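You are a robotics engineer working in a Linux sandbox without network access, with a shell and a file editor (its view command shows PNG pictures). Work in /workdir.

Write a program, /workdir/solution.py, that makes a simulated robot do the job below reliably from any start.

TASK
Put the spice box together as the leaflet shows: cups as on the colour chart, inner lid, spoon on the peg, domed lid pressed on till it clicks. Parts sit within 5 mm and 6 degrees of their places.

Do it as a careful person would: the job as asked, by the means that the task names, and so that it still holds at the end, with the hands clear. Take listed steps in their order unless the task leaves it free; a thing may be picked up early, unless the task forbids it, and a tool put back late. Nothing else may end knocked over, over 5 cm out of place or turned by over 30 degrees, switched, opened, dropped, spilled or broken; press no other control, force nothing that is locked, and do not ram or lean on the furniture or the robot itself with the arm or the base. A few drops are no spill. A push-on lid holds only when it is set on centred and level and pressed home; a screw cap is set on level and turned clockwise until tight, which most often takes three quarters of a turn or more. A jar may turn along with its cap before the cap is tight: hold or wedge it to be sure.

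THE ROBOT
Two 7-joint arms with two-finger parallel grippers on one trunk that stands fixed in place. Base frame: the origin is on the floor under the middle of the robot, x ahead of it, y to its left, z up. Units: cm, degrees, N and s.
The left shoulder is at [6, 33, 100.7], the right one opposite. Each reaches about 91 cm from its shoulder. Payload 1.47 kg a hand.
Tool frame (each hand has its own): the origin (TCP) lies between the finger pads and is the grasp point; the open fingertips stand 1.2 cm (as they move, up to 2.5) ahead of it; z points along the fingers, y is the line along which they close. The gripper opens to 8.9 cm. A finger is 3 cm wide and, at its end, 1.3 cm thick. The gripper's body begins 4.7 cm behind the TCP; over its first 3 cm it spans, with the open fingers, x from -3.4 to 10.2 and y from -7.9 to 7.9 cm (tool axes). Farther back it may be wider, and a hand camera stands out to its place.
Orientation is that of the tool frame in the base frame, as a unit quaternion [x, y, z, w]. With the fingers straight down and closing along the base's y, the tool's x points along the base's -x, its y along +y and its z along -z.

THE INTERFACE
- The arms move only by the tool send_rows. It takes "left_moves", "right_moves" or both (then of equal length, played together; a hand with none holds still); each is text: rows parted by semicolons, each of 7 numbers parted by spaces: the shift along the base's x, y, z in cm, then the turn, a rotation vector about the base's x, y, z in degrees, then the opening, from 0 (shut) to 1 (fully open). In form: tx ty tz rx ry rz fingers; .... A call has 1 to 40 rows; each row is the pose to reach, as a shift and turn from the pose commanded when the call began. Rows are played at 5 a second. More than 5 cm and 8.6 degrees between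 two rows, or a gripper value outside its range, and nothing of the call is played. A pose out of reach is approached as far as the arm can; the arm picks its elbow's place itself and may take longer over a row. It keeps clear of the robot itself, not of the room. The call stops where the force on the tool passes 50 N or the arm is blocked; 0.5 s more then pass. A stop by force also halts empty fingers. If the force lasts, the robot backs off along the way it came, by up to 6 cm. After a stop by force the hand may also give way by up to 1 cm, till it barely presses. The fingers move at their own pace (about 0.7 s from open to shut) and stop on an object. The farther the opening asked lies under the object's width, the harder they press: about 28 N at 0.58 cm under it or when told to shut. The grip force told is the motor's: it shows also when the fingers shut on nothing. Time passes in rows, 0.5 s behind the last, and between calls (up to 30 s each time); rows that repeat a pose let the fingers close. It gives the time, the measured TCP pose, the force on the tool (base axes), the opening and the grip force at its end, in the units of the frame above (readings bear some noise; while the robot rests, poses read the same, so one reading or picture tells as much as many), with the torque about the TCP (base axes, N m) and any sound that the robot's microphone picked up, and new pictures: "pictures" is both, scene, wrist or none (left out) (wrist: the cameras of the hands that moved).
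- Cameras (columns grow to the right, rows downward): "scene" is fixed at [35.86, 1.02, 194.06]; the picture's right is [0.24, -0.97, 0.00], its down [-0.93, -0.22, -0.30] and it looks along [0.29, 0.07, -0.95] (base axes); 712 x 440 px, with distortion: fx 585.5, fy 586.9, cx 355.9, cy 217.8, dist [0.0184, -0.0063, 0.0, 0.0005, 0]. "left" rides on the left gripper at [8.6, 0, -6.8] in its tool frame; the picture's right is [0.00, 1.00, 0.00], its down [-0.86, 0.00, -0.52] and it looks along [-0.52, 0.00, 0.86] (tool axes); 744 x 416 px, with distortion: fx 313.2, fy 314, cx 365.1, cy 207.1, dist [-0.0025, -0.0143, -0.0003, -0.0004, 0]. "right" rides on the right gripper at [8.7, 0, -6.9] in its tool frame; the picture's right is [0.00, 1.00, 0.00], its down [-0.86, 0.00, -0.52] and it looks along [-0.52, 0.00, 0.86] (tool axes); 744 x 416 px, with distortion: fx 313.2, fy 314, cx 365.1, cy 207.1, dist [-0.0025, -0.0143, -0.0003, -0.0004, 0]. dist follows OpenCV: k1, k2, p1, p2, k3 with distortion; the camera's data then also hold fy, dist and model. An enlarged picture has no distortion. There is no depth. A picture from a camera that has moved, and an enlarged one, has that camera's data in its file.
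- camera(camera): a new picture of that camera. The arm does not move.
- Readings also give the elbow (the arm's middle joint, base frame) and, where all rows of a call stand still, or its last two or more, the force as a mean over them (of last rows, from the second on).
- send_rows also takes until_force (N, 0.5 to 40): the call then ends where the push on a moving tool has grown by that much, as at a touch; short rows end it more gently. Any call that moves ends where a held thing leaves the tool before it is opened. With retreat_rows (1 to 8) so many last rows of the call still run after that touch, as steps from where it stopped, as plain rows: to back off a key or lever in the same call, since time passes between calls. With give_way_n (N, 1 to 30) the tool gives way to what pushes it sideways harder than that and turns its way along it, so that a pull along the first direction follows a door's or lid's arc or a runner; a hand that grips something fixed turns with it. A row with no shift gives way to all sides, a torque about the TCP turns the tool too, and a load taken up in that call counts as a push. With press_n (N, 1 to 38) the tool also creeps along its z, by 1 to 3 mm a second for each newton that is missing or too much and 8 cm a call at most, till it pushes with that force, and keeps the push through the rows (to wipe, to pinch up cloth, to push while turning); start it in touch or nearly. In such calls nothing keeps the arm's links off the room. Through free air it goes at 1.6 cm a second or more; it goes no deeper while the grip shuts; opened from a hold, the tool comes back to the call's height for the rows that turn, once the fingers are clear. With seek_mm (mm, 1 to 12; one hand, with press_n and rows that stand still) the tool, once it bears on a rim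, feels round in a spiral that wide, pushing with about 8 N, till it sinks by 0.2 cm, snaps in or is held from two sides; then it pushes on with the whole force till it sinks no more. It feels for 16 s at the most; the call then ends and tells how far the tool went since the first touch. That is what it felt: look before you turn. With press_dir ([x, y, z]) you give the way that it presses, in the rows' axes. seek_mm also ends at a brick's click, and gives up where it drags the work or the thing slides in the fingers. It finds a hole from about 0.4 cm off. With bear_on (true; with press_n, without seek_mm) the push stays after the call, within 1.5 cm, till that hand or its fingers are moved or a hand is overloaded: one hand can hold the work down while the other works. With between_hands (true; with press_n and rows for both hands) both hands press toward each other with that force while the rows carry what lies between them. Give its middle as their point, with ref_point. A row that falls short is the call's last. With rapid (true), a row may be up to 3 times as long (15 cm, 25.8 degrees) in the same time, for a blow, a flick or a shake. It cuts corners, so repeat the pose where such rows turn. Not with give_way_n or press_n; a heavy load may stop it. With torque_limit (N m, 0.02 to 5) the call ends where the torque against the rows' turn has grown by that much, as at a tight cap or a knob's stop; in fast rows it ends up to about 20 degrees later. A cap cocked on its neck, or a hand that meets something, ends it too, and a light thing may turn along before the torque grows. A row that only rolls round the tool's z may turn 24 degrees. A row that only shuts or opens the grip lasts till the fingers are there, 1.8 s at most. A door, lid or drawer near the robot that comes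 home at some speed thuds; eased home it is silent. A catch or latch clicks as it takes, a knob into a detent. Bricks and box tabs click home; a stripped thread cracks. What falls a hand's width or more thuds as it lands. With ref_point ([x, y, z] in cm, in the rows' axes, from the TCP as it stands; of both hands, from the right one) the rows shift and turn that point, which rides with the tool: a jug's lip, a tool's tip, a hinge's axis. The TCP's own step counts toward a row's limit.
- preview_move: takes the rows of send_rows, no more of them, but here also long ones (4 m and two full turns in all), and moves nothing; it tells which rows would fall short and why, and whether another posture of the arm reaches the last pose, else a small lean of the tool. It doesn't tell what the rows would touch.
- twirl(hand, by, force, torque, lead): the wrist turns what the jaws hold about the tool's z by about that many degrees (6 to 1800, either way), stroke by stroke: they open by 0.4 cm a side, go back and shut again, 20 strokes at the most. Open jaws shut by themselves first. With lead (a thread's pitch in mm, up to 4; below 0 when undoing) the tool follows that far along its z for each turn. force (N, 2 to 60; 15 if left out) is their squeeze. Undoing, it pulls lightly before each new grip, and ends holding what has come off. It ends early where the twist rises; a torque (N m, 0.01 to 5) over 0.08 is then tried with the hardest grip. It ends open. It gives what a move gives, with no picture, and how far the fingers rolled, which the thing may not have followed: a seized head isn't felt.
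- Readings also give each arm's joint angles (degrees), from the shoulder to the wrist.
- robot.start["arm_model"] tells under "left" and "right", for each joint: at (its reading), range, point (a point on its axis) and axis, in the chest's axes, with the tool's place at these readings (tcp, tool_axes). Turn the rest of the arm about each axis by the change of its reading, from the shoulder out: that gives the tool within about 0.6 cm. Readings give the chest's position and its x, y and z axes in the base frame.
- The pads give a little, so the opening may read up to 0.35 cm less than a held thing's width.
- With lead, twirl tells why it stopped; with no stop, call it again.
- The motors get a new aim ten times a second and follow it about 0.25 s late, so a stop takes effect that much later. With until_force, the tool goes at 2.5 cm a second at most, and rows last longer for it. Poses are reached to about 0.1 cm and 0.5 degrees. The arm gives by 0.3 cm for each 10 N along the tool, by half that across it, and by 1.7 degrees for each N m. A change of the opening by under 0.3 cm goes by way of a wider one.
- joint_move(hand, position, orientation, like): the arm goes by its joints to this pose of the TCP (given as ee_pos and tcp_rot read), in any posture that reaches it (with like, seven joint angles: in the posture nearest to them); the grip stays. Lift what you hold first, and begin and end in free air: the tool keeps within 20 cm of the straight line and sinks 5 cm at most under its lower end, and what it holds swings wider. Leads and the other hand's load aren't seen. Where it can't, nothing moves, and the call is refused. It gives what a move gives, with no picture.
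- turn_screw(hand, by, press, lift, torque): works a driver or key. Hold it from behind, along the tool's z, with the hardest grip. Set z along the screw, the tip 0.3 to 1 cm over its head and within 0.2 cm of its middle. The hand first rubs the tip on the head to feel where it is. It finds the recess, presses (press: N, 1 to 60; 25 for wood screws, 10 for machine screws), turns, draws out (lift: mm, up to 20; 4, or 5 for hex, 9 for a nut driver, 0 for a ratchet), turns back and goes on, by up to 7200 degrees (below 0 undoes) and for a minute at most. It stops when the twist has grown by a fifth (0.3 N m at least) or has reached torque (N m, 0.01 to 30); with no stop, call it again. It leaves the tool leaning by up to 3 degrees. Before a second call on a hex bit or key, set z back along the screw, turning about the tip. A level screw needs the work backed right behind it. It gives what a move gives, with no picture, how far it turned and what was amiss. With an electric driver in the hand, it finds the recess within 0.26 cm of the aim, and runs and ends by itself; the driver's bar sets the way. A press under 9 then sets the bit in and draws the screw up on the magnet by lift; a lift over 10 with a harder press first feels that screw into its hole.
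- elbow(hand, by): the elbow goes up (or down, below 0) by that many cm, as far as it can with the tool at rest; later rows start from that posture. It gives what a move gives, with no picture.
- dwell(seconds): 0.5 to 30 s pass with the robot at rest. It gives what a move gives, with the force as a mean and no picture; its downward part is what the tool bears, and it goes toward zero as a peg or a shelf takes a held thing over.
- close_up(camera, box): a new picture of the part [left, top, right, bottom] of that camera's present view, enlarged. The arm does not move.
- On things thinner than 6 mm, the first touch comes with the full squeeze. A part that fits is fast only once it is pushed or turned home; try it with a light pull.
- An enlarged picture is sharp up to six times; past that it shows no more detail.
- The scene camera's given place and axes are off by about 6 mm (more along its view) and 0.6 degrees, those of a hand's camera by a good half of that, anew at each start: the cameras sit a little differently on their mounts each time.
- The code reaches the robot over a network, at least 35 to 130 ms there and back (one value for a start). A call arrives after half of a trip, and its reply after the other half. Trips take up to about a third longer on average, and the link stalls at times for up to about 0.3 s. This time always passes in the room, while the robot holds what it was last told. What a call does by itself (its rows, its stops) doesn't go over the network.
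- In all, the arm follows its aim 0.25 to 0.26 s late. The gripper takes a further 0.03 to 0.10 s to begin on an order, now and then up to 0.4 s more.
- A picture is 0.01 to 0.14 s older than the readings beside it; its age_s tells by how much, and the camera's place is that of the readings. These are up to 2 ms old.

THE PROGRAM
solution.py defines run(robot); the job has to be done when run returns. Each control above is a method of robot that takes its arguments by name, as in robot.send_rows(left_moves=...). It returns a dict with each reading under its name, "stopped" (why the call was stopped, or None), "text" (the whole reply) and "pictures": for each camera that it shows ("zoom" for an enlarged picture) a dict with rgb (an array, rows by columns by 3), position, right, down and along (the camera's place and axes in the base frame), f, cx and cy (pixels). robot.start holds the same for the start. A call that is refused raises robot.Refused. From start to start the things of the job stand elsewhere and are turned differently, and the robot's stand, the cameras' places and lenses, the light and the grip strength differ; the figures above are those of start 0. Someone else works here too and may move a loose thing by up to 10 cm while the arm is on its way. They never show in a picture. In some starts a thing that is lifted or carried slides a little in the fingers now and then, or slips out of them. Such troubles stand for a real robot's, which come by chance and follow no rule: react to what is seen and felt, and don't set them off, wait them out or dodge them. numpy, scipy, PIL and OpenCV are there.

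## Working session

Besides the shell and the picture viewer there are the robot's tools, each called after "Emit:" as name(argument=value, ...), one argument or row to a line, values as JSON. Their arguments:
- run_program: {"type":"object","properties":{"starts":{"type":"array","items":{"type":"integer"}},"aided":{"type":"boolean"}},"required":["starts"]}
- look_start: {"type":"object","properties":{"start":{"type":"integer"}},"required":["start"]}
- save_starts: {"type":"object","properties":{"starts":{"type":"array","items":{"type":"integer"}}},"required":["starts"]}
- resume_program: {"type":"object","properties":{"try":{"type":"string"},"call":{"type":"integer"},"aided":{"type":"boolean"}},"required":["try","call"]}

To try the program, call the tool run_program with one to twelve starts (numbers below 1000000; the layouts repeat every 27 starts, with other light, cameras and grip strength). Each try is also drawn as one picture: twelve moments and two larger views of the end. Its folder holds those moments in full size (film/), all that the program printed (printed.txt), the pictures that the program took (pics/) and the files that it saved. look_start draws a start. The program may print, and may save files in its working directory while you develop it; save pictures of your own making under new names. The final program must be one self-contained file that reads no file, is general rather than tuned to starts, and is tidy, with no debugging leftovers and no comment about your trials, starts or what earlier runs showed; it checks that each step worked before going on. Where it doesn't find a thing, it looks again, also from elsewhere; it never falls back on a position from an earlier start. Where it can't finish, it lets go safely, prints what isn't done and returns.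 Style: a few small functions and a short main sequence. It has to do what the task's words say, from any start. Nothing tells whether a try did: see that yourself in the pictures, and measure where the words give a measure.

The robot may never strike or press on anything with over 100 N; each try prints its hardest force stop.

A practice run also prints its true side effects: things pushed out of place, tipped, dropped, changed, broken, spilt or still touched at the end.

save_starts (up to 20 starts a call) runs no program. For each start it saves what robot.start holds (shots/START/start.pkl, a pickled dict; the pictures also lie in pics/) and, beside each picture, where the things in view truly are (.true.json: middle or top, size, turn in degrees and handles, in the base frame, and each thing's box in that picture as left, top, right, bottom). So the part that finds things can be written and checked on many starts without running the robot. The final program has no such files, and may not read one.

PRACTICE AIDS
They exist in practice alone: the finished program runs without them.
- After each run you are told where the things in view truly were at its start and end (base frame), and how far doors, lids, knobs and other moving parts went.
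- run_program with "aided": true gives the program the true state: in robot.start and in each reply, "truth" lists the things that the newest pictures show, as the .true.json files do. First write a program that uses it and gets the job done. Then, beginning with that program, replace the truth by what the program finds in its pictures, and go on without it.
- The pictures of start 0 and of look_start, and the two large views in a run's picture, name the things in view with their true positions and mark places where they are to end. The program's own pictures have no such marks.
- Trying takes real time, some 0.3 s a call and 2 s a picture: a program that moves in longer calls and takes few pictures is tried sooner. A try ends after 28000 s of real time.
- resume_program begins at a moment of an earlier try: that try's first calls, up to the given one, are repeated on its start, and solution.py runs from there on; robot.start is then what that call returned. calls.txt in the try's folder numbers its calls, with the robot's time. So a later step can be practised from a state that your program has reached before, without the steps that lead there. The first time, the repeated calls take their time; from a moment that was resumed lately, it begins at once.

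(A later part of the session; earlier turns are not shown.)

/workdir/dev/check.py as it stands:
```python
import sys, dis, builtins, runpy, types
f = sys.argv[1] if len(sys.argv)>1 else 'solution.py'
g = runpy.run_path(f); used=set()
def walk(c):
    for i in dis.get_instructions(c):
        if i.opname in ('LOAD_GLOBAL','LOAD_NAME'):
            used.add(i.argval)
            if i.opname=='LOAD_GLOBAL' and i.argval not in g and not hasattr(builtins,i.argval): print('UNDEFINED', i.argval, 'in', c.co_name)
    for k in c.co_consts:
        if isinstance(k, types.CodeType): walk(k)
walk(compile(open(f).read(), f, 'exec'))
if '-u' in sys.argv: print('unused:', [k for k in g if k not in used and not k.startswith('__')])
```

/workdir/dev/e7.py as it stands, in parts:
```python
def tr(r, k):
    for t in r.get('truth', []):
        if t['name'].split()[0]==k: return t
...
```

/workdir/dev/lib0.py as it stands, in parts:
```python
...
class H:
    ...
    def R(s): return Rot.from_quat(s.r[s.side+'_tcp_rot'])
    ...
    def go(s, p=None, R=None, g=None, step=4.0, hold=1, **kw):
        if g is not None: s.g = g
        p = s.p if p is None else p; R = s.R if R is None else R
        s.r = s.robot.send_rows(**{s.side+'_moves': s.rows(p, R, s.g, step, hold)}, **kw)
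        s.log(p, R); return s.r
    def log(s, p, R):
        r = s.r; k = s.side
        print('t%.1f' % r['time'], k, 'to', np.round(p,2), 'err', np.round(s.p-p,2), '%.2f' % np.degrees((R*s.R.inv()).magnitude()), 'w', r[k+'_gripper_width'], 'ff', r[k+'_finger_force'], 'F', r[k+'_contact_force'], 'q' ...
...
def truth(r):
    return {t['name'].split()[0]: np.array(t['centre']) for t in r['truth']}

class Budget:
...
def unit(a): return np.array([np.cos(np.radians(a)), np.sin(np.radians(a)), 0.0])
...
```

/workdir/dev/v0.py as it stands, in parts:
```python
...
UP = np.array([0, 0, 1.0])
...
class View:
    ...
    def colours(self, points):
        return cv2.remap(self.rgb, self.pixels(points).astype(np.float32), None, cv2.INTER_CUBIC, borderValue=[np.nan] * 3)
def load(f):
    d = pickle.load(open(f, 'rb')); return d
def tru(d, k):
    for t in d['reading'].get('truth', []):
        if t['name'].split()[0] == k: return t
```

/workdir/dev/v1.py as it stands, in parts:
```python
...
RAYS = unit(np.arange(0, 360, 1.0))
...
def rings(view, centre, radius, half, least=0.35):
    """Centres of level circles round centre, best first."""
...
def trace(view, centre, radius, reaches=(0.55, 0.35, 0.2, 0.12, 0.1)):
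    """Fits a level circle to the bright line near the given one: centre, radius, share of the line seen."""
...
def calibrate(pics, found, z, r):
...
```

```bash
cd /workdir; cat > dev/t3.py <<'E'
import sys,time,os; sys.path.insert(0,'dev')
from v1 import *
np.set_printoptions(precision=3,suppress=True,linewidth=200)
F=pickle.load(open('dev/found.pkl','rb'))
def cal(pics, found, B=None, r=8.105, z=79.2):
    sights = []
    for p, (c, rr, q) in zip(pics, found):
        v = View(p); sights.append((c + rr * RAYS[::45] - v.place) @ v.axes.T)
    def misfit(x):
        out = [x[:3] * 0.02 / 0.3, x[3:6] * 0.02 / 0.35, (x[6:8]-(x[6:8] if B is None else B[:2]))*0.02/0.03]
        for p, s in zip(pics, sights):
            v = View(p, x[:6]); d = s @ v.axes; pts = v.place + d * (z - v.place[2]) / d[:, 2:]
            out.append((np.hypot(*(pts[:, :2] - x[6:8]).T) - r) / 2)
        return np.concatenate(out)
    f = optimize.least_squares(misfit, np.r_[np.zeros(6), found[0][0][:2]])
    return f.x, f.fun[8:] * 2, np.sqrt(np.diag(np.linalg.inv(f.jac.T@f.jac)))*0.02
out=[]
for (run,side),found in F.items():
    pics=[load(f) for f in sorted(glob.glob(f'{run}/cal_{side}?.pkl'))]
    B=np.array(tru(pics[-1],'round')['centre'] if '006' not in run else [72.2,-1.5,0])*[1,1,0]+79.2*UP
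    x,res,sd=cal(pics,found); x2,res2,_=cal(pics,found,B)
    out.append([*(x[6:8]-B[:2]),res.std(),res2.std(),np.mean([p['age_s'] for p in pics])])
    if len(out)<5:
        print(run,side,out[-1],sd); R=res.reshape(len(pics),8); print(np.c_[R@RAYS[::45,:2]/4,R.mean(1)].T)
        for p in pics[:2]:
            r=p['reading']; Rt=Rotation.from_quat(r[side+'_tcp_rot']); print(Rt.inv().apply(p['position']-r[side+'_ee_pos']), Rt.inv().apply(p['along']), Rt.inv().apply(p['right']))
out=np.array(out); print(out[2::2].mean(0),out[2::2].std(0),'\n',out[3::2].mean(0),out[3::2].std(0)); print(np.corrcoef(out[::2,0],out[1::2,0])[0,1], np.corrcoef(np.hypot(*out[:,:2].T),out[:,4])[0,1])
E
python3 dev/t3.py
```

```text
runs/006_start9 left [np.float64(0.0958562566674459), np.float64(0.001714708942984533), np.float64(0.015357330182968677), np.float64(0.01666167331196333), np.float64(0.030875)] [0.043 0.04  0.019 0.078 0.088 0.196 0.027 0.013]
[[-0.     0.008 -0.015 -0.004 -0.002  0.007 -0.     0.006]
 [-0.    -0.028  0.024 -0.005  0.016  0.001  0.007 -0.014]
 [ 0.004 -0.014  0.008  0.012 -0.004  0.011 -0.011 -0.004]]
[ 8.773  0.009 -6.947] [-0.517 -0.002  0.856] [-0.001  1.     0.001]
[ 8.785 -0.005 -7.008] [-0.517 -0.001  0.856] [0.001 1.    0.002]
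runs/006_start9 right [np.float64(-0.13105415292858424), np.float64(-0.022071010163101423), np.float64(0.028252242425959615), np.float64(0.0292017934066639), np.float64(0.033375)] [0.044 0.043 0.021 0.079 0.08  0.266 0.036 0.02 ]
[[ 0.007  0.045 -0.072  0.015  0.031 -0.032  0.004  0.002]
 [-0.029  0.024  0.012  0.001 -0.02  -0.002  0.009  0.004]
 [-0.     0.011  0.001 -0.01   0.01   0.005 -0.016 -0.001]]
[ 8.568  0.079 -6.957] [-0.515 -0.002  0.857] [-0.001  1.     0.002]
[ 8.633  0.03  -6.929] [-0.517 -0.001  0.856] [-0.001  1.     0.001]
runs/015_start100 left [np.float64(-0.12534512409830256), np.float64(-0.02182787173601941), np.float64(0.0113492176634838), np.float64(0.016302794862040046), np.float64(0.026166666666666668)] [0.033 0.051 0.015 0.104 0.055 0.057 0.021 0.021]
[[ 0.004 -0.     0.001 -0.004 -0.003  0.003]
 [ 0.004 -0.001 -0.006  0.012 -0.011  0.001]
 [ 0.008  0.008  0.002 -0.017  0.005 -0.002]]
[ 8.604  0.048 -7.113] [-0.515  0.002  0.857] [ 0.     1.    -0.001]
[ 8.649  0.1   -7.055] [-0.517 -0.001  0.856] [-0.     1.     0.001]
runs/015_start100 right [np.float64(0.04453518216062946), np.float64(0.06844309173197427), np.float64(0.014098502424080998), np.float64(0.01596963192080841), np.float64(0.03166666666666667)] [0.032 0.05  0.014 0.104 0.054 0.057 0.021 0.021]
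[[-0.009  0.002  0.005  0.013 -0.004 -0.007]
 [-0.015  0.003 -0.006  0.021 -0.002  0.   ]
 [ 0.009  0.009  0.008 -0.017 -0.009 -0.004]]
[ 8.731 -0.057 -6.86 ] [-0.517  0.001  0.856] [-0.001  1.    -0.002]
[ 8.685 -0.053 -6.853] [-0.515 -0.     0.857] [-0.  1. -0.]
[0.019 0.005 0.02  0.023 0.053] [0.088 0.08  0.008 0.008 0.031] 
 [-0.007  0.005  0.024  0.026  0.053] [0.074 0.08  0.007 0.007 0.032]
-0.1787476740448548 0.052662598461245415
```

```bash
cd /workdir; cat > dev/t4.py <<'E'
import sys,time,os; sys.path.insert(0,'dev')
from v1 import *
np.set_printoptions(precision=2,suppress=True,linewidth=200)
run='runs/012_start3'
fs=[f for f in sorted(glob.glob(run+'/[0-9][0-9]_*box_round.pkl'))]; pics=[load(f) for f in fs]; found=[]
for p in pics:
    B=np.array(tru(p,'round')['centre'])*[1,1,0]+79.2*UP; v=View(p); c,s=rings(v,B,8.12,1.5,0.1); c2,r,q=trace(v,c[0],8.12); found.append((c2,r))
x,res=calibrate(pics,found,79.2,8.105); print(x,res.std()); m=x[:6]
for f,p in zip(fs,pics):
    v=View(p,m); B=np.array(tru(p,'round')['centre'])*[1,1,0]+79.2*UP; c,s=rings(v,B,8.12,1.5,0.1); Bm,r,q=trace(v,c[0],8.12); s=f'{f[-22:-4]} box {(Bm-B)[:2]} r {r:.2f} q {q:.2f} s {s[0]:.2f} |'
    for t in p['reading']['truth']:
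        if 'cup' in t['name'] and np.hypot(*(np.array(t['centre'])-B)[:2])<7:
            C=np.array(t['centre'])+1.7*UP; c,sc=rings(v,C,2.55,1.0,0.05)
            if not len(c): s+=f" {t['name'][:3]} none"; continue
            c2,r,q=trace(v,c[0],2.55,(0.2,0.12,0.1)); 
            if C[2]>79 or 'placed' in f: s+=f" {t['name'][:3]} {((c2-Bm)-(C-B))[:2]} r{r:.2f} q{q:.1f} s{sc[0]:.1f}"
    print(s)
E
python3 dev/t4.py
```

```text
Traceback (most recent call last):
  File "/workdir/dev/t4.py", line 7, in <module>
    B=np.array(tru(p,'round')['centre'])*[1,1,0]+79.2*UP; v=View(p); c,s=rings(v,B,8.12,1.5,0.1); c2,r,q=trace(v,c[0],8.12); found.append((c2,r))
                                                                                                                 ~^^^
IndexError: index 0 is out of bounds for axis 0 with size 0
```

```bash
cd /workdir; sed -i 's/c,s=rings(v,B,8.12,1.5,0.1); c2,r,q=trace(v,c\[0\],8.12); found/c2,r,q=trace(v,B,8.12); found/; s/c,s=rings(v,B,8.12,1.5,0.1); Bm,r,q=trace(v,c\[0\],8.12)/c,s=rings(v,B,8.12,1.5,-1); s=list(s)+[0]; Bm,r,q=trace(v,B,8.12)/' dev/t4.py; python3 dev/t4.py
```

```text
[-0.27  0.14 -0.62 -0.01 -0.18  0.67 70.35  4.44  8.08] 0.06711965344236115
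3/03_heldbox_round box [0.2  0.17] r 8.05 q 0.39 s 0.18 | gre [-0.05 -0.1 ] r2.53 q0.7 s0.5
05_placedbox_round box [0.13 0.08] r 8.09 q 0.97 s 0.77 | gre [ 0.02 -0.03] r2.54 q0.9 s0.7
3/08_heldbox_round box [0.25 0.13] r 8.06 q 0.74 s 0.52 | whi [-0.09 -0.05] r2.53 q0.6 s0.4 gre none
10_placedbox_round box [0.18 0.01] r 8.08 q 0.99 s 0.78 | whi [-0.04  0.04] r2.50 q0.8 s0.6 gre [-0.08 -0.04] r2.53 q0.9 s0.7
3/13_heldbox_round box [ 0.17 -0.05] r 8.06 q 0.55 s 0.54 | red [-0.07  0.08] r2.56 q0.7 s0.6 whi none
15_placedbox_round box [0.11 0.02] r 8.08 q 0.98 s 0.79 | red [0.01 0.14] r2.52 q1.0 s0.8 whi [-0.08  0.04] r2.52 q0.7 s0.6 gre [-0.01 -0.06] r2.53 q1.0 s0.7
3/18_heldbox_round box [ 0.1  -0.06] r 8.08 q 0.75 s 0.56 | bla [-0.02  0.19] r2.56 q0.7 s0.5
20_placedbox_round box [0.15 0.1 ] r 8.07 q 0.98 s 0.78 | red [0.01 0.05] r2.52 q1.0 s0.8 whi [-0.09 -0.04] r2.51 q0.7 s0.6 gre [-0.02 -0.07] r2.53 q1.0 s0.7 bla [ 0.08 -0.01] r2.53 q1.0 s0.7
3/23_heldbox_round box [0.08 0.08] r 8.08 q 0.71 s 0.53 | blu [ 0.12 -0.03] r2.52 q0.7 s0.6
25_placedbox_round box [0.2  0.04] r 8.08 q 0.93 s 0.78 | red [-0.08  0.06] r2.52 q1.0 s0.8 whi [-0.09 -0.04] r2.51 q0.8 s0.6 gre [-0.02 -0.05] r2.53 q0.8 s0.7 blu [0.07 0.05] r2.54 q0.8 s0.7 bla [0.08 0.09] r2.53 q1.0 s0.7
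3/28_heldbox_round box [0.18 0.11] r 8.12 q 0.66 s 0.54 | gre none pin [ 0.06 -0.05] r2.55 q0.7 s0.4
30_placedbox_round box [0.11 0.05] r 8.08 q 0.95 s 0.78 | red [0.02 0.06] r2.52 q1.0 s0.8 whi [ 0.01 -0.04] r2.50 q0.8 s0.6 gre [-0.01 -0.06] r2.53 q0.9 s0.7 pin [ 0.06 -0.02] r2.53 q0.7 s0.7 blu [0.08 0.05] r2.54 q0.9 s0.8 bla [0.09 0.1 ] r2.53 q1.0 s0.7
3/33_heldbox_round box [0.15 0.05] r 8.04 q 0.72 s 0.69 | yel [0.04 0.03] r2.54 q0.7 s0.6 gre none
35_placedbox_round box [0.12 0.04] r 8.08 q 0.96 s 0.78 | yel [0.08 0.04] r2.51 q0.9 s0.8 red [0.05 0.06] r2.52 q1.0 s0.8 whi [ 0.01 -0.05] r2.51 q0.8 s0.6 gre [-0.02 -0.07] r2.54 q0.9 s0.7 pin [ 0.07 -0.03] r2.54 q0.6 s0.7 blu [0.08 0.05] r2.54 q0.9 s0.8 bla [0.11 0.06] r2.53 q1.0 s0.7
```

```bash
cd /workdir; cat > dev/t5.py <<'E'
import sys,time,os; sys.path.insert(0,'dev')
from v1 import *
np.set_printoptions(precision=2,suppress=True,linewidth=200)
M=pickle.load(open('dev/mounts.pkl','rb')); D={}; FP=[]
def tint(view, c):
    rgb=view.colours(c+np.linspace(0.8,2.2,6)[:,None,None]*RAYS[::5]).reshape(-1,3)
    l=np.log(np.maximum(np.nanpercentile(rgb,30,axis=0),0)+10); return l
files=[(f,M[os.path.dirname(f),'left']) for f in sorted(glob.glob('runs/01[567]_*/*.pkl')) if any(k in f for k in('sur_left','cal_left0','hov_green','hov_white','hov_black'))]
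files+=[(f,np.array([-0.27,0.14,-0.55,0,-0.18,0.3])) for f in glob.glob('runs/012_start3/[0-9][0-9]_placedbox*.pkl')]
for f,m in files:
    p=load(f); v=View(p,m); med=np.log(np.median(v.rgb[::4,::4].reshape(-1,3),0)+10)
    cs,sc=rings(v,np.array([70,15,77.6]),2.53,40,0.3)
    T={t['name'].split()[0]:np.array(t['centre']) for t in p['reading']['truth'] if 'cup' in t['name']}
    for c,s in zip(cs,sc):
        k=[k for k in T if np.hypot(*(T[k]-c)[:2])<0.6]; c2,r,q=trace(v,c*[1,1,0]+(T[k[0]][2]+1.7 if k else 77.4)*UP,2.53,(0.25,0.12,0.1)); l=tint(v,c2)
        ft=[l[0]-l[1],l[2]-l[1],l.mean()-med.mean(),(l-med)[0]-(l-med)[1],(l-med)[2]-(l-med)[1],s,r,q]
        if k: D.setdefault(k[0],[]).append(ft+list((c2-T[k[0]])[:2]))
        else: FP.append((f[5:-4],c[:2],np.array(ft),min([np.hypot(*(T[k]-c)[:2]) for k in T]+[99])))
for k,a in D.items():
    a=np.array(a); print(k,len(a),'\n  1%',np.nanpercentile(a,1,axis=0),'\n 50%',np.nanmedian(a,0),'\n 99%',np.nanpercentile(a,99,axis=0))
print(len(FP)); 
for x in sorted(FP,key=lambda x:-x[2][5]-x[2][7])[:14]: print(*x)
E
time python3 dev/t5.py 2>&1 | tail -48
```

```text
black 115 
  1% [-0.01 -0.09 -1.98 -0.22  0.14  0.6   2.52  0.56 -0.26 -0.3 ] 
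 50% [ 0.06 -0.   -1.64 -0.18  0.23  0.82  2.54  1.    0.02  0.01] 
 99% [ 0.12  0.14 -1.25 -0.15  0.27  0.88  2.71  1.    0.22  0.22]
red 124 
  1% [ 0.71 -0.26 -1.66  0.47 -0.    0.38  2.45  0.28 -0.35 -0.21] 
 50% [ 1.57 -0.15 -1.2   1.34  0.08  0.81  2.54  0.97  0.03  0.01] 
 99% [ 1.7  -0.04 -0.48  1.45  0.17  0.87  2.59  1.    0.2   0.26]
pink 77 
  1% [ 0.65  0.11 -0.52  0.39  0.36  0.36  2.52  0.43 -0.27 -0.43] 
 50% [ 0.77  0.21 -0.18  0.54  0.43  0.76  2.53  0.89  0.01  0.01] 
 99% [0.88 0.32 0.03 0.65 0.45 0.84 2.62 1.   0.19 0.27]
yellow 103 
  1% [ 0.07 -2.54 -1.17 -0.17 -2.32  0.32  2.49  0.39 -0.25 -0.26] 
 50% [ 0.29 -1.83 -0.62  0.05 -1.63  0.84  2.52  0.85  0.02  0.  ] 
 99% [ 0.37 -0.94 -0.13  0.12 -0.7   0.92  2.67  1.    0.28  0.22]
green 113 
  1% [-1.37 -0.82 -1.53 -1.57 -0.59  0.32  2.51  0.3  -0.23 -0.27] 
 50% [-0.97 -0.61 -1.22 -1.23 -0.4   0.84  2.53  0.91 -0.01  0.01] 
 99% [-0.03 -0.19 -0.73 -0.26  0.05  0.89  2.59  1.    0.22  0.18]
white 91 
  1% [ 0.01 -0.19 -0.82 -0.19  0.04  0.47  2.45  0.52 -0.19 -0.17] 
 50% [ 0.07 -0.13  0.04 -0.17  0.09  0.74  2.53  0.93  0.02 -0.02] 
 99% [ 0.11 -0.02  0.41 -0.12  0.12  0.81  2.65  1.    0.27  0.19]
blue 94 
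  1% [-0.78 -0.14 -1.29 -1.    0.07  0.35  2.48  0.43 -0.2  -0.18] 
 50% [-0.68  0.73 -1.03 -0.92  0.95  0.85  2.55  0.91  0.01  0.04] 
 99% [ 0.11  0.88 -0.76 -0.13  1.06  0.91  2.58  1.    0.23  0.26]
916
016_start108/sur_left0 [56.77 29.37] [ 0.01 -0.05  0.12 -0.18  0.11  0.68  2.59  0.47] 0.7731752712027714
016_start113/sur_left0 [89.77 16.32] [ 0.06 -0.04 -1.54 -0.18  0.22  0.52  2.53  0.62] 0.7424957912339908
017_start123/sur_left0 [58.42 13.77] [-0.26 -0.45 -0.66 -0.49 -0.3   0.64  2.61  0.48] 1.2896898852044625
017_start118/sur_left0 [71.77 40.02] [ 0.74  0.13 -0.16  0.47  0.42  0.72  2.53  0.4 ] 0.6923149572275558
017_start119/sur_left1 [75.82 27.27] [ 0.04 -0.03 -1.27 -0.19  0.18  0.54  2.39  0.56] 1.9892963580127159
015_start102/hov_black [68.47 29.52] [ 0.19 -0.15 -0.27 -0.05  0.06  0.57  2.26  0.52] 1.8031361568110782
016_start108/sur_left1 [75.07 27.72] [ 0.01  0.02 -1.28 -0.18  0.18  0.54  2.39  0.54] 1.8572291188763934
015_start104/sur_left1 [72.22 37.32] [ 0.65  0.1  -0.21  0.42  0.34  0.58  2.34  0.49] 1.9180198122028635
017_start120/sur_left1 [78.97 26.82] [ 0.08 -0.03 -1.32 -0.18  0.21  0.52  2.38  0.55] 2.231882613401321
017_start120/sur_left1 [70.57 36.87] [ 0.67  0.06 -0.29  0.41  0.31  0.6   2.43  0.46] 1.7611927776374832
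015_start105/sur_left1 [78.22 37.92] [ 0.67  0.08 -0.12  0.41  0.35  0.56  2.23  0.5 ] 1.9674348782114608
015_start107/sur_left1 [92.02 29.22] [ 0.08 -0.14  0.59 -0.17  0.07  0.54  2.55  0.51] 13.921666566901383
016_start108/sur_left1 [73.57 39.72] [ 0.61  0.18 -0.21  0.42  0.34  0.57  2.3   0.48] 1.9285486771152167
017_start118/sur_left1 [65.02 35.22] [-0.35  0.31 -0.92 -0.62  0.6   0.52  2.4   0.52] 2.811547616527785
real	1m26.224s
user	1m22.650s
sys	0m4.632s
```

```bash
cd /workdir; python3 - <<'E'
import pickle,glob
calls=[l.split() for l in open('runs/012_start3/calls.txt')]
for n in ('28_heldbox_round','33_heldbox_round','42_aligned_brass','45_held_domed'):
    t=pickle.load(open(f'runs/012_start3/{n}.pkl','rb'))['reading']['time']
    i=min(range(len(calls)),key=lambda i:abs(float(calls[i][1])-t)); print(n,t,[' '.join(c) for c in calls[i:i+11]])
E
cat > dev/e9.py <<'E'
def run(robot):
    robot = Budget(robot, 120)
    r = robot.dwell(seconds=0.5); side = 'left' if r['left_ee_pos'][1] < 25 else 'right'
    h = H(robot, side); h.r = r; h.g = 0; h.log = lambda *a: None
    q = robot.camera(camera=side); T = truth(q); B = T['round']
    k = 'spice' if side=='right' else max(('pink','yellow'), key=lambda k: T[k][2] if k in T else 0); t = tr(q,k)
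    if k=='spice': goal = T['brass']*[1,1,0]+78.6*UP; c = T[k]-2.7*unit(t['yaw'])
    else: goal = B*[1,1,0]+76.1*UP+(5.4*unit(180) if k=='pink' else 0); c = T[k]
    p = goal+h.p-c; R0 = h.R; top = 2.5 if k=='spice' else 3.9; end = 1.15 if k=='yellow' else 0.2
    for a, m in ((0,0.2),(90,0.25),(200,0.3),(300,0.4)):
        o = m*unit(a+90)
        for i in range(2): h.go(p+o+top*UP, R0, step=0.5, hold=0)
        r = h.go(p+o+end*UP, R0, step=0.25, until_force=2.5); print(k, a, m, 'down', np.round(h.p-p,2), bool(r['stopped']), r[side+'_contact_force'], r[side+'_wrist_torque'])
        if h.p[2]-p[2] > end+0.5:
            t0 = r['time']; h.r = r = robot.send_rows(**{side+'_moves':';'.join(['0 0 0 0 0 0 0']*3)}, press_n=5, seek_mm=4, press_dir=[0,0,-1])
            print('   seek', np.round(h.p-p,2), '%.1fs' % (r['time']-t0), r['stopped'], r[side+'_contact_force'], r[side+'_gripper_width'], [(x, r[x]) for x in r if x not in robot.start and x not in ('truth','pictures') and 'mean' not in x])
        q = robot.camera(camera=side); t = tr(q,k); print('   ', t['centre'], t['tilt'], t['yaw'], np.round(truth(q)['round']-B,1))
        h.go(h.p*[1,1,0]+(p[2]+top)*UP, step=0.5)
E
cat dev/lib0.py dev/e9.py > solution.py; python3 dev/check.py
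```

```text
28_heldbox_round 197.1 ['182 197.1 s send_rows', '183 197.2 s camera', '184 197.4 s close_up', '185 197.6 s camera', '186 197.8 s close_up', '187 198.8 s send_rows', '188 199.6 s send_rows', '189 200.5 s send_rows', '190 203.3 s send_rows', '191 204.2 s send_rows', '192 205.8 s send_rows']
33_heldbox_round 230.3 ['215 230.3 s send_rows', '216 230.4 s camera', '217 230.6 s close_up', '218 230.8 s camera', '219 230.9 s close_up', '220 232.0 s send_rows', '221 232.8 s send_rows', '222 233.7 s send_rows', '223 234.5 s send_rows', '224 235.3 s send_rows', '225 237.8 s send_rows']
42_aligned_brass 288.1 ['273 288.1 s send_rows', '274 288.3 s camera', '275 288.4 s close_up', '276 293.1 s send_rows', '277 294.6 s send_rows', '278 295.8 s send_rows', '279 298.0 s send_rows', '280 298.1 s camera', '281 298.3 s close_up', '282 301.1 s send_rows', '283 301.2 s camera']
45_held_domed 312.9 ['291 312.9 s send_rows', '292 313.1 s camera', '293 313.2 s close_up', '294 314.2 s send_rows', '295 315.1 s send_rows', '296 317.0 s send_rows', '297 317.1 s camera', '298 318.4 s send_rows', '299 319.6 s send_rows', '300 320.9 s send_rows', '301 322.1 s send_rows']
UNDEFINED tr in run
UNDEFINED tr in run
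```

```bash
cd /workdir; cat >> dev/lib0.py <<'E'
def tr(r, k):
    for t in r.get('truth', []):
        if t['name'].split()[0]==k: return t
E
cat dev/lib0.py dev/e9.py > solution.py; python3 dev/check.py
```

```text
(no output)
```

Emit:
resume_program(
  try="012_start3",
  call=182,
  aided=true,
)

```text
start 3: the program ran to its end; ended at 258 s after 24 calls; force stops 0; side effects: spice pink is still touched; picture: runs/018_start3/film.png
truly, at the start (base frame, cm): round spice box middle [70.1, 4.3, 76.6], turned -109.0 degrees; yellow spice cup middle [66.3, 19.4, 75.7], turned -97.0 degrees; red spice cup middle [70.0, 30.8, 75.7], turned -84.0 degrees; white spice cup middle [61.4, 29.6, 75.7], turned -103.0 degrees; green spice cup middle [57.0, 21.0, 75.7], turned -67.0 degrees; pink spice cup middle [68.4, 39.3, 75.7], turned -108.0 degrees; blue spice cup middle [55.4, 39.4, 75.7], turned -89.0 degrees; black spice cup middle [80.3, 23.7, 75.7], turned -62.0 degrees; brass inner lid middle [79.3, -16.6, 75.1], turned -86.0 degrees; spice spoon middle [54.8, -12.5, 74.5], turned -92.0 degrees; domed lid middle [60.8, -31.3, 76.6], turned -85.0 degrees
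truly, at the end (base frame, cm): round spice box middle [69.8, 4.2, 76.6], turned -108.0 degrees; yellow spice cup middle [66.3, 19.4, 75.7], turned -97.0 degrees; red spice cup middle [75.2, 4.3, 76.1], turned -114.0 degrees; white spice cup middle [72.6, 8.9, 76.1], turned -130.0 degrees; green spice cup middle [67.4, 8.9, 76.1], turned -75.0 degrees; pink spice cup middle [64.9, 3.6, 79.7], turned 158.0 degrees; blue spice cup middle [67.6, -0.7, 76.1], turned -132.0 degrees; black spice cup middle [72.7, -0.4, 76.1], turned -20.0 degrees; brass inner lid middle [79.3, -16.6, 75.1], turned -86.0 degrees; spice spoon middle [54.8, -12.5, 74.5], turned -92.0 degrees; domed lid middle [60.8, -31.3, 76.6], turned -85.0 degrees; leaflet middle [99.6, 10.3, 87.3], turned -91.0 degrees; colour chart middle [97.9, -26.0, 82.9], turned -96.0 degrees
pink 0 0.2 down [-0.07  0.17  0.26] False [0.1, 0.0, 0.5] [0.0, -0.01, -0.01]
    [64.7, 4.5, 76.4] 1 157.0 [-0.1  0.   0. ]
pink 90 0.25 down [-0.28  0.04  0.16] False [-0.5, -0.6, -0.6] [0.01, -0.02, -0.01]
    [64.5, 4.3, 76.2] 1 157.0 [-0.4 -0.1  0. ]
pink 200 0.3 down [ 0.17 -0.35  3.42] True [0.7, -0.1, 1.1] [-0.03, 0.03, 0.0]
   seek [ 0.34 -0.39  3.38] 17.2s None [1.7, 0.5, 5.1] 0.89 [('the left tool went since the first touch', [0.16, -0.09, -0.01])]
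    [65.1, 3.9, 79.5] 1 156.0 [-0.4 -0.1  0. ]
pink 300 0.4 down [0.43 0.16 3.41] True [-0.1, -0.5, 0.8] [0.02, -0.06, -0.01]
   seek [ 0.36 -0.35  2.97] 17.3s None [-1.5, 4.3, 4.8] 0.89 [('the left tool went since the first touch', [-0.07, -0.45, -0.43])]
    [65.1, 3.9, 79.1] 1 158.0 [-0.4 -0.1  0. ]
```

Emit:
resume_program(
  try="012_start3",
  call=273,
  aided=true,
)

```text
start 3: the program ran to its end; ended at 330 s after 25 calls; force stops 0; side effects: spice spoon is still touched; picture: runs/019_start3/film.png
truly, at the start (base frame, cm): round spice box middle [70.1, 4.3, 76.6], turned -109.0 degrees; yellow spice cup middle [66.3, 19.4, 75.7], turned -97.0 degrees; red spice cup middle [70.0, 30.8, 75.7], turned -84.0 degrees; white spice cup middle [61.4, 29.6, 75.7], turned -103.0 degrees; green spice cup middle [57.0, 21.0, 75.7], turned -67.0 degrees; pink spice cup middle [68.4, 39.3, 75.7], turned -108.0 degrees; blue spice cup middle [55.4, 39.4, 75.7], turned -89.0 degrees; black spice cup middle [80.3, 23.7, 75.7], turned -62.0 degrees; brass inner lid middle [79.3, -16.6, 75.1], turned -86.0 degrees; spice spoon middle [54.8, -12.5, 74.5], turned -92.0 degrees; domed lid middle [60.8, -31.3, 76.6], turned -85.0 degrees
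truly, at the end (base frame, cm): round spice box middle [70.2, 4.3, 76.6], turned -109.0 degrees; yellow spice cup middle [70.4, 4.5, 76.1], turned -106.0 degrees; white spice cup middle [72.9, 9.0, 76.1], turned -130.0 degrees; green spice cup middle [67.5, 8.9, 76.1], turned -72.0 degrees; pink spice cup middle [64.9, 4.3, 76.1], turned 157.0 degrees; brass inner lid middle [70.3, 4.3, 78.9], turned -70.0 degrees; spice spoon middle [69.8, 1.7, 81.5], turned -103.0 degrees; domed lid middle [60.8, -31.3, 76.6], turned -85.0 degrees; leaflet middle [99.6, 10.3, 87.3], turned -91.0 degrees; colour chart middle [97.9, -26.0, 82.9], turned -96.0 degrees
spice 0 0.2 down [0.09 0.19 1.82] True [1.1, -0.2, 0.8] [-0.01, -0.02, 0.01]
   seek [-0.03  0.14 -0.2 ] 3.6s stopped in row 3 (right hand): it sank and bears again, or is held from two sides; the commanded pose is now the measured one [-0.2, 0.0, 0.3] 2.27 [('the right tool went since the first touch', [-0.07, -0.04, -2.02]), ('stopped in row 3 (right hand)', 'it sank and bears again, or is held from two sides; the commanded pose is now the measured one')]
    [70.0, 1.9, 78.6] 0 -95.0 [0. 0. 0.]
spice 90 0.25 down [-0.28 -0.07  0.14] False [-0.3, 0.0, -1.0] [0.03, -0.01, 0.0]
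    [69.8, 1.7, 78.9] 1 -95.0 [0. 0. 0.]
spice 200 0.3 down [ 0.16 -0.34  1.79] True [-0.1, 0.3, 0.0] [0.02, 0.01, 0.02]
   seek [-0.18 -0.05 -0.24] 5.9s stopped in row 3 (right hand): it sank and bears again, or is held from two sides; the commanded pose is now the measured one [-0.6, 0.0, 0.9] 2.27 [('the right tool went since the first touch', [-0.34, 0.25, -2.0]), ('stopped in row 3 (right hand)', 'it sank and bears again, or is held from two sides; the commanded pose is now the measured one')]
    [69.9, 1.7, 78.6] 0 -96.0 [0. 0. 0.]
spice 300 0.4 down [0.38 0.18 1.76] True [1.0, -0.2, 0.8] [0.02, 0.01, -0.05]
   seek [ 0.15 -0.23 -0.22] 9.1s stopped in row 3 (right hand): it sank and bears again, or is held from two sides; the commanded pose is now the measured one [0.0, 0.8, 1.3] 2.21 [('the right tool went since the first touch', [-0.24, -0.48, -1.98]), ('stopped in row 3 (right hand)', 'it sank and bears again, or is held from two sides; the commanded pose is now the measured one')]
    [69.8, 1.6, 78.8] 3 -103.0 [0. 0. 0.]
```

```bash
cd /workdir; cat > dev/t6.py <<'E'
import sys,time,os; sys.path.insert(0,'dev')
from v1 import *
np.set_printoptions(precision=3,suppress=True,linewidth=200)
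M=pickle.load(open('dev/mounts.pkl','rb'))
runs=sorted(glob.glob('runs/01[567]_*'))[:14]
for k,r0,zs in (('brass',7.75,(74.3,)),('domed',8.45,(75.0,75.4,75.8))):
  for z in zs:
    for n in ('hov_'+k,'sur_right0','cal_right4'):
        o=[]
        for run in runs:
            p=load(f'{run}/{n}.pkl'); v=View(p,M[run,'right']); t=tru(p,k)
            if t is None: continue
            C=np.array(t['centre'])*[1,1,0]+z*UP; c,r,q=trace(v,C,r0,(0.35,0.2,0.12,0.1)); o.append([*(c-C)[:2],r,q,*(C-v.place)])
        o=np.array(o); print(k,z,n,len(o),np.median(o,0),o[:,:3].std(0))
ims=[]
for run in runs[:6]:
    p=load(f'{run}/hov_spice.pkl'); v=View(p,M[run,'right']); t=tru(p,'spice'); C=np.array(t['centre'])*[1,1,0]+74.9*UP; u=unit(t['yaw']); w=unit(t['yaw']+90)
    g=C+np.arange(-2,2,0.0165)[:,None,None]*w+np.arange(-5,5,0.0165)[None,:,None]*u; im=np.nan_to_num(v.colours(g)).clip(0,255).astype(np.uint8)[:,:,::-1].copy()
    for cx,r in((-2.7,1.2),(-2.7,0.7),(2.7,1.2)):
        for a in range(0,360,20): cv2.circle(im,(int((5+cx+r*np.cos(np.radians(a)))/0.0165),int((2+r*np.sin(np.radians(a)))/0.0165)),1,(0,255,0))
    ims.append(im)
cv2.imwrite('pics/m.png',np.vstack([np.hstack(ims[:3]),np.hstack(ims[3:])]))
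E
python3 dev/t6.py
```

```text
brass 74.3 hov_brass 14 [ -0.054  -0.02    7.745   0.973  -2.286  -0.507 -22.036] [0.075 0.089 0.011]
brass 74.3 sur_right0 14 [ -0.011   0.039   7.672   0.813  13.657   4.616 -39.915] [0.081 0.084 0.016]
brass 74.3 cal_right4 14 [ -0.022  -0.007   7.691   0.858   4.636  -9.803 -35.015] [0.09  0.075 0.015]
domed 75.0 hov_domed 14 [ -0.045  -0.001   8.366   0.999  -2.429  -0.186 -23.528] [0.079 0.083 0.014]
domed 75.0 sur_right0 14 [ -0.054  -0.054   8.287   0.979  -5.667  -7.746 -39.215] [0.074 0.071 0.007]
domed 75.0 cal_right4 14 [ -0.119  -0.247   8.321   0.276 -14.393 -22.674 -34.315] [0.101 0.098 0.074]
domed 75.4 hov_domed 14 [ -0.003   0.      8.221   0.999  -2.429  -0.186 -23.128] [0.08  0.083 0.013]
domed 75.4 sur_right0 14 [ -0.006   0.04    8.202   0.97   -5.667  -7.746 -38.815] [0.079 0.077 0.007]
domed 75.4 cal_right4 14 [  0.031   0.024   8.221   0.284 -14.393 -22.674 -33.915] [0.124 0.156 0.145]
domed 75.8 hov_domed 14 [  0.038   0.005   8.085   0.999  -2.429  -0.186 -22.728] [0.093 0.072 0.051]
domed 75.8 sur_right0 14 [  0.036   0.091   8.119   0.892  -5.667  -7.746 -38.415] [0.079 0.095 0.131]
domed 75.8 cal_right4 14 [  0.192   0.298   8.121   0.263 -14.393 -22.674 -33.515] [0.142 0.176 0.181]
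```

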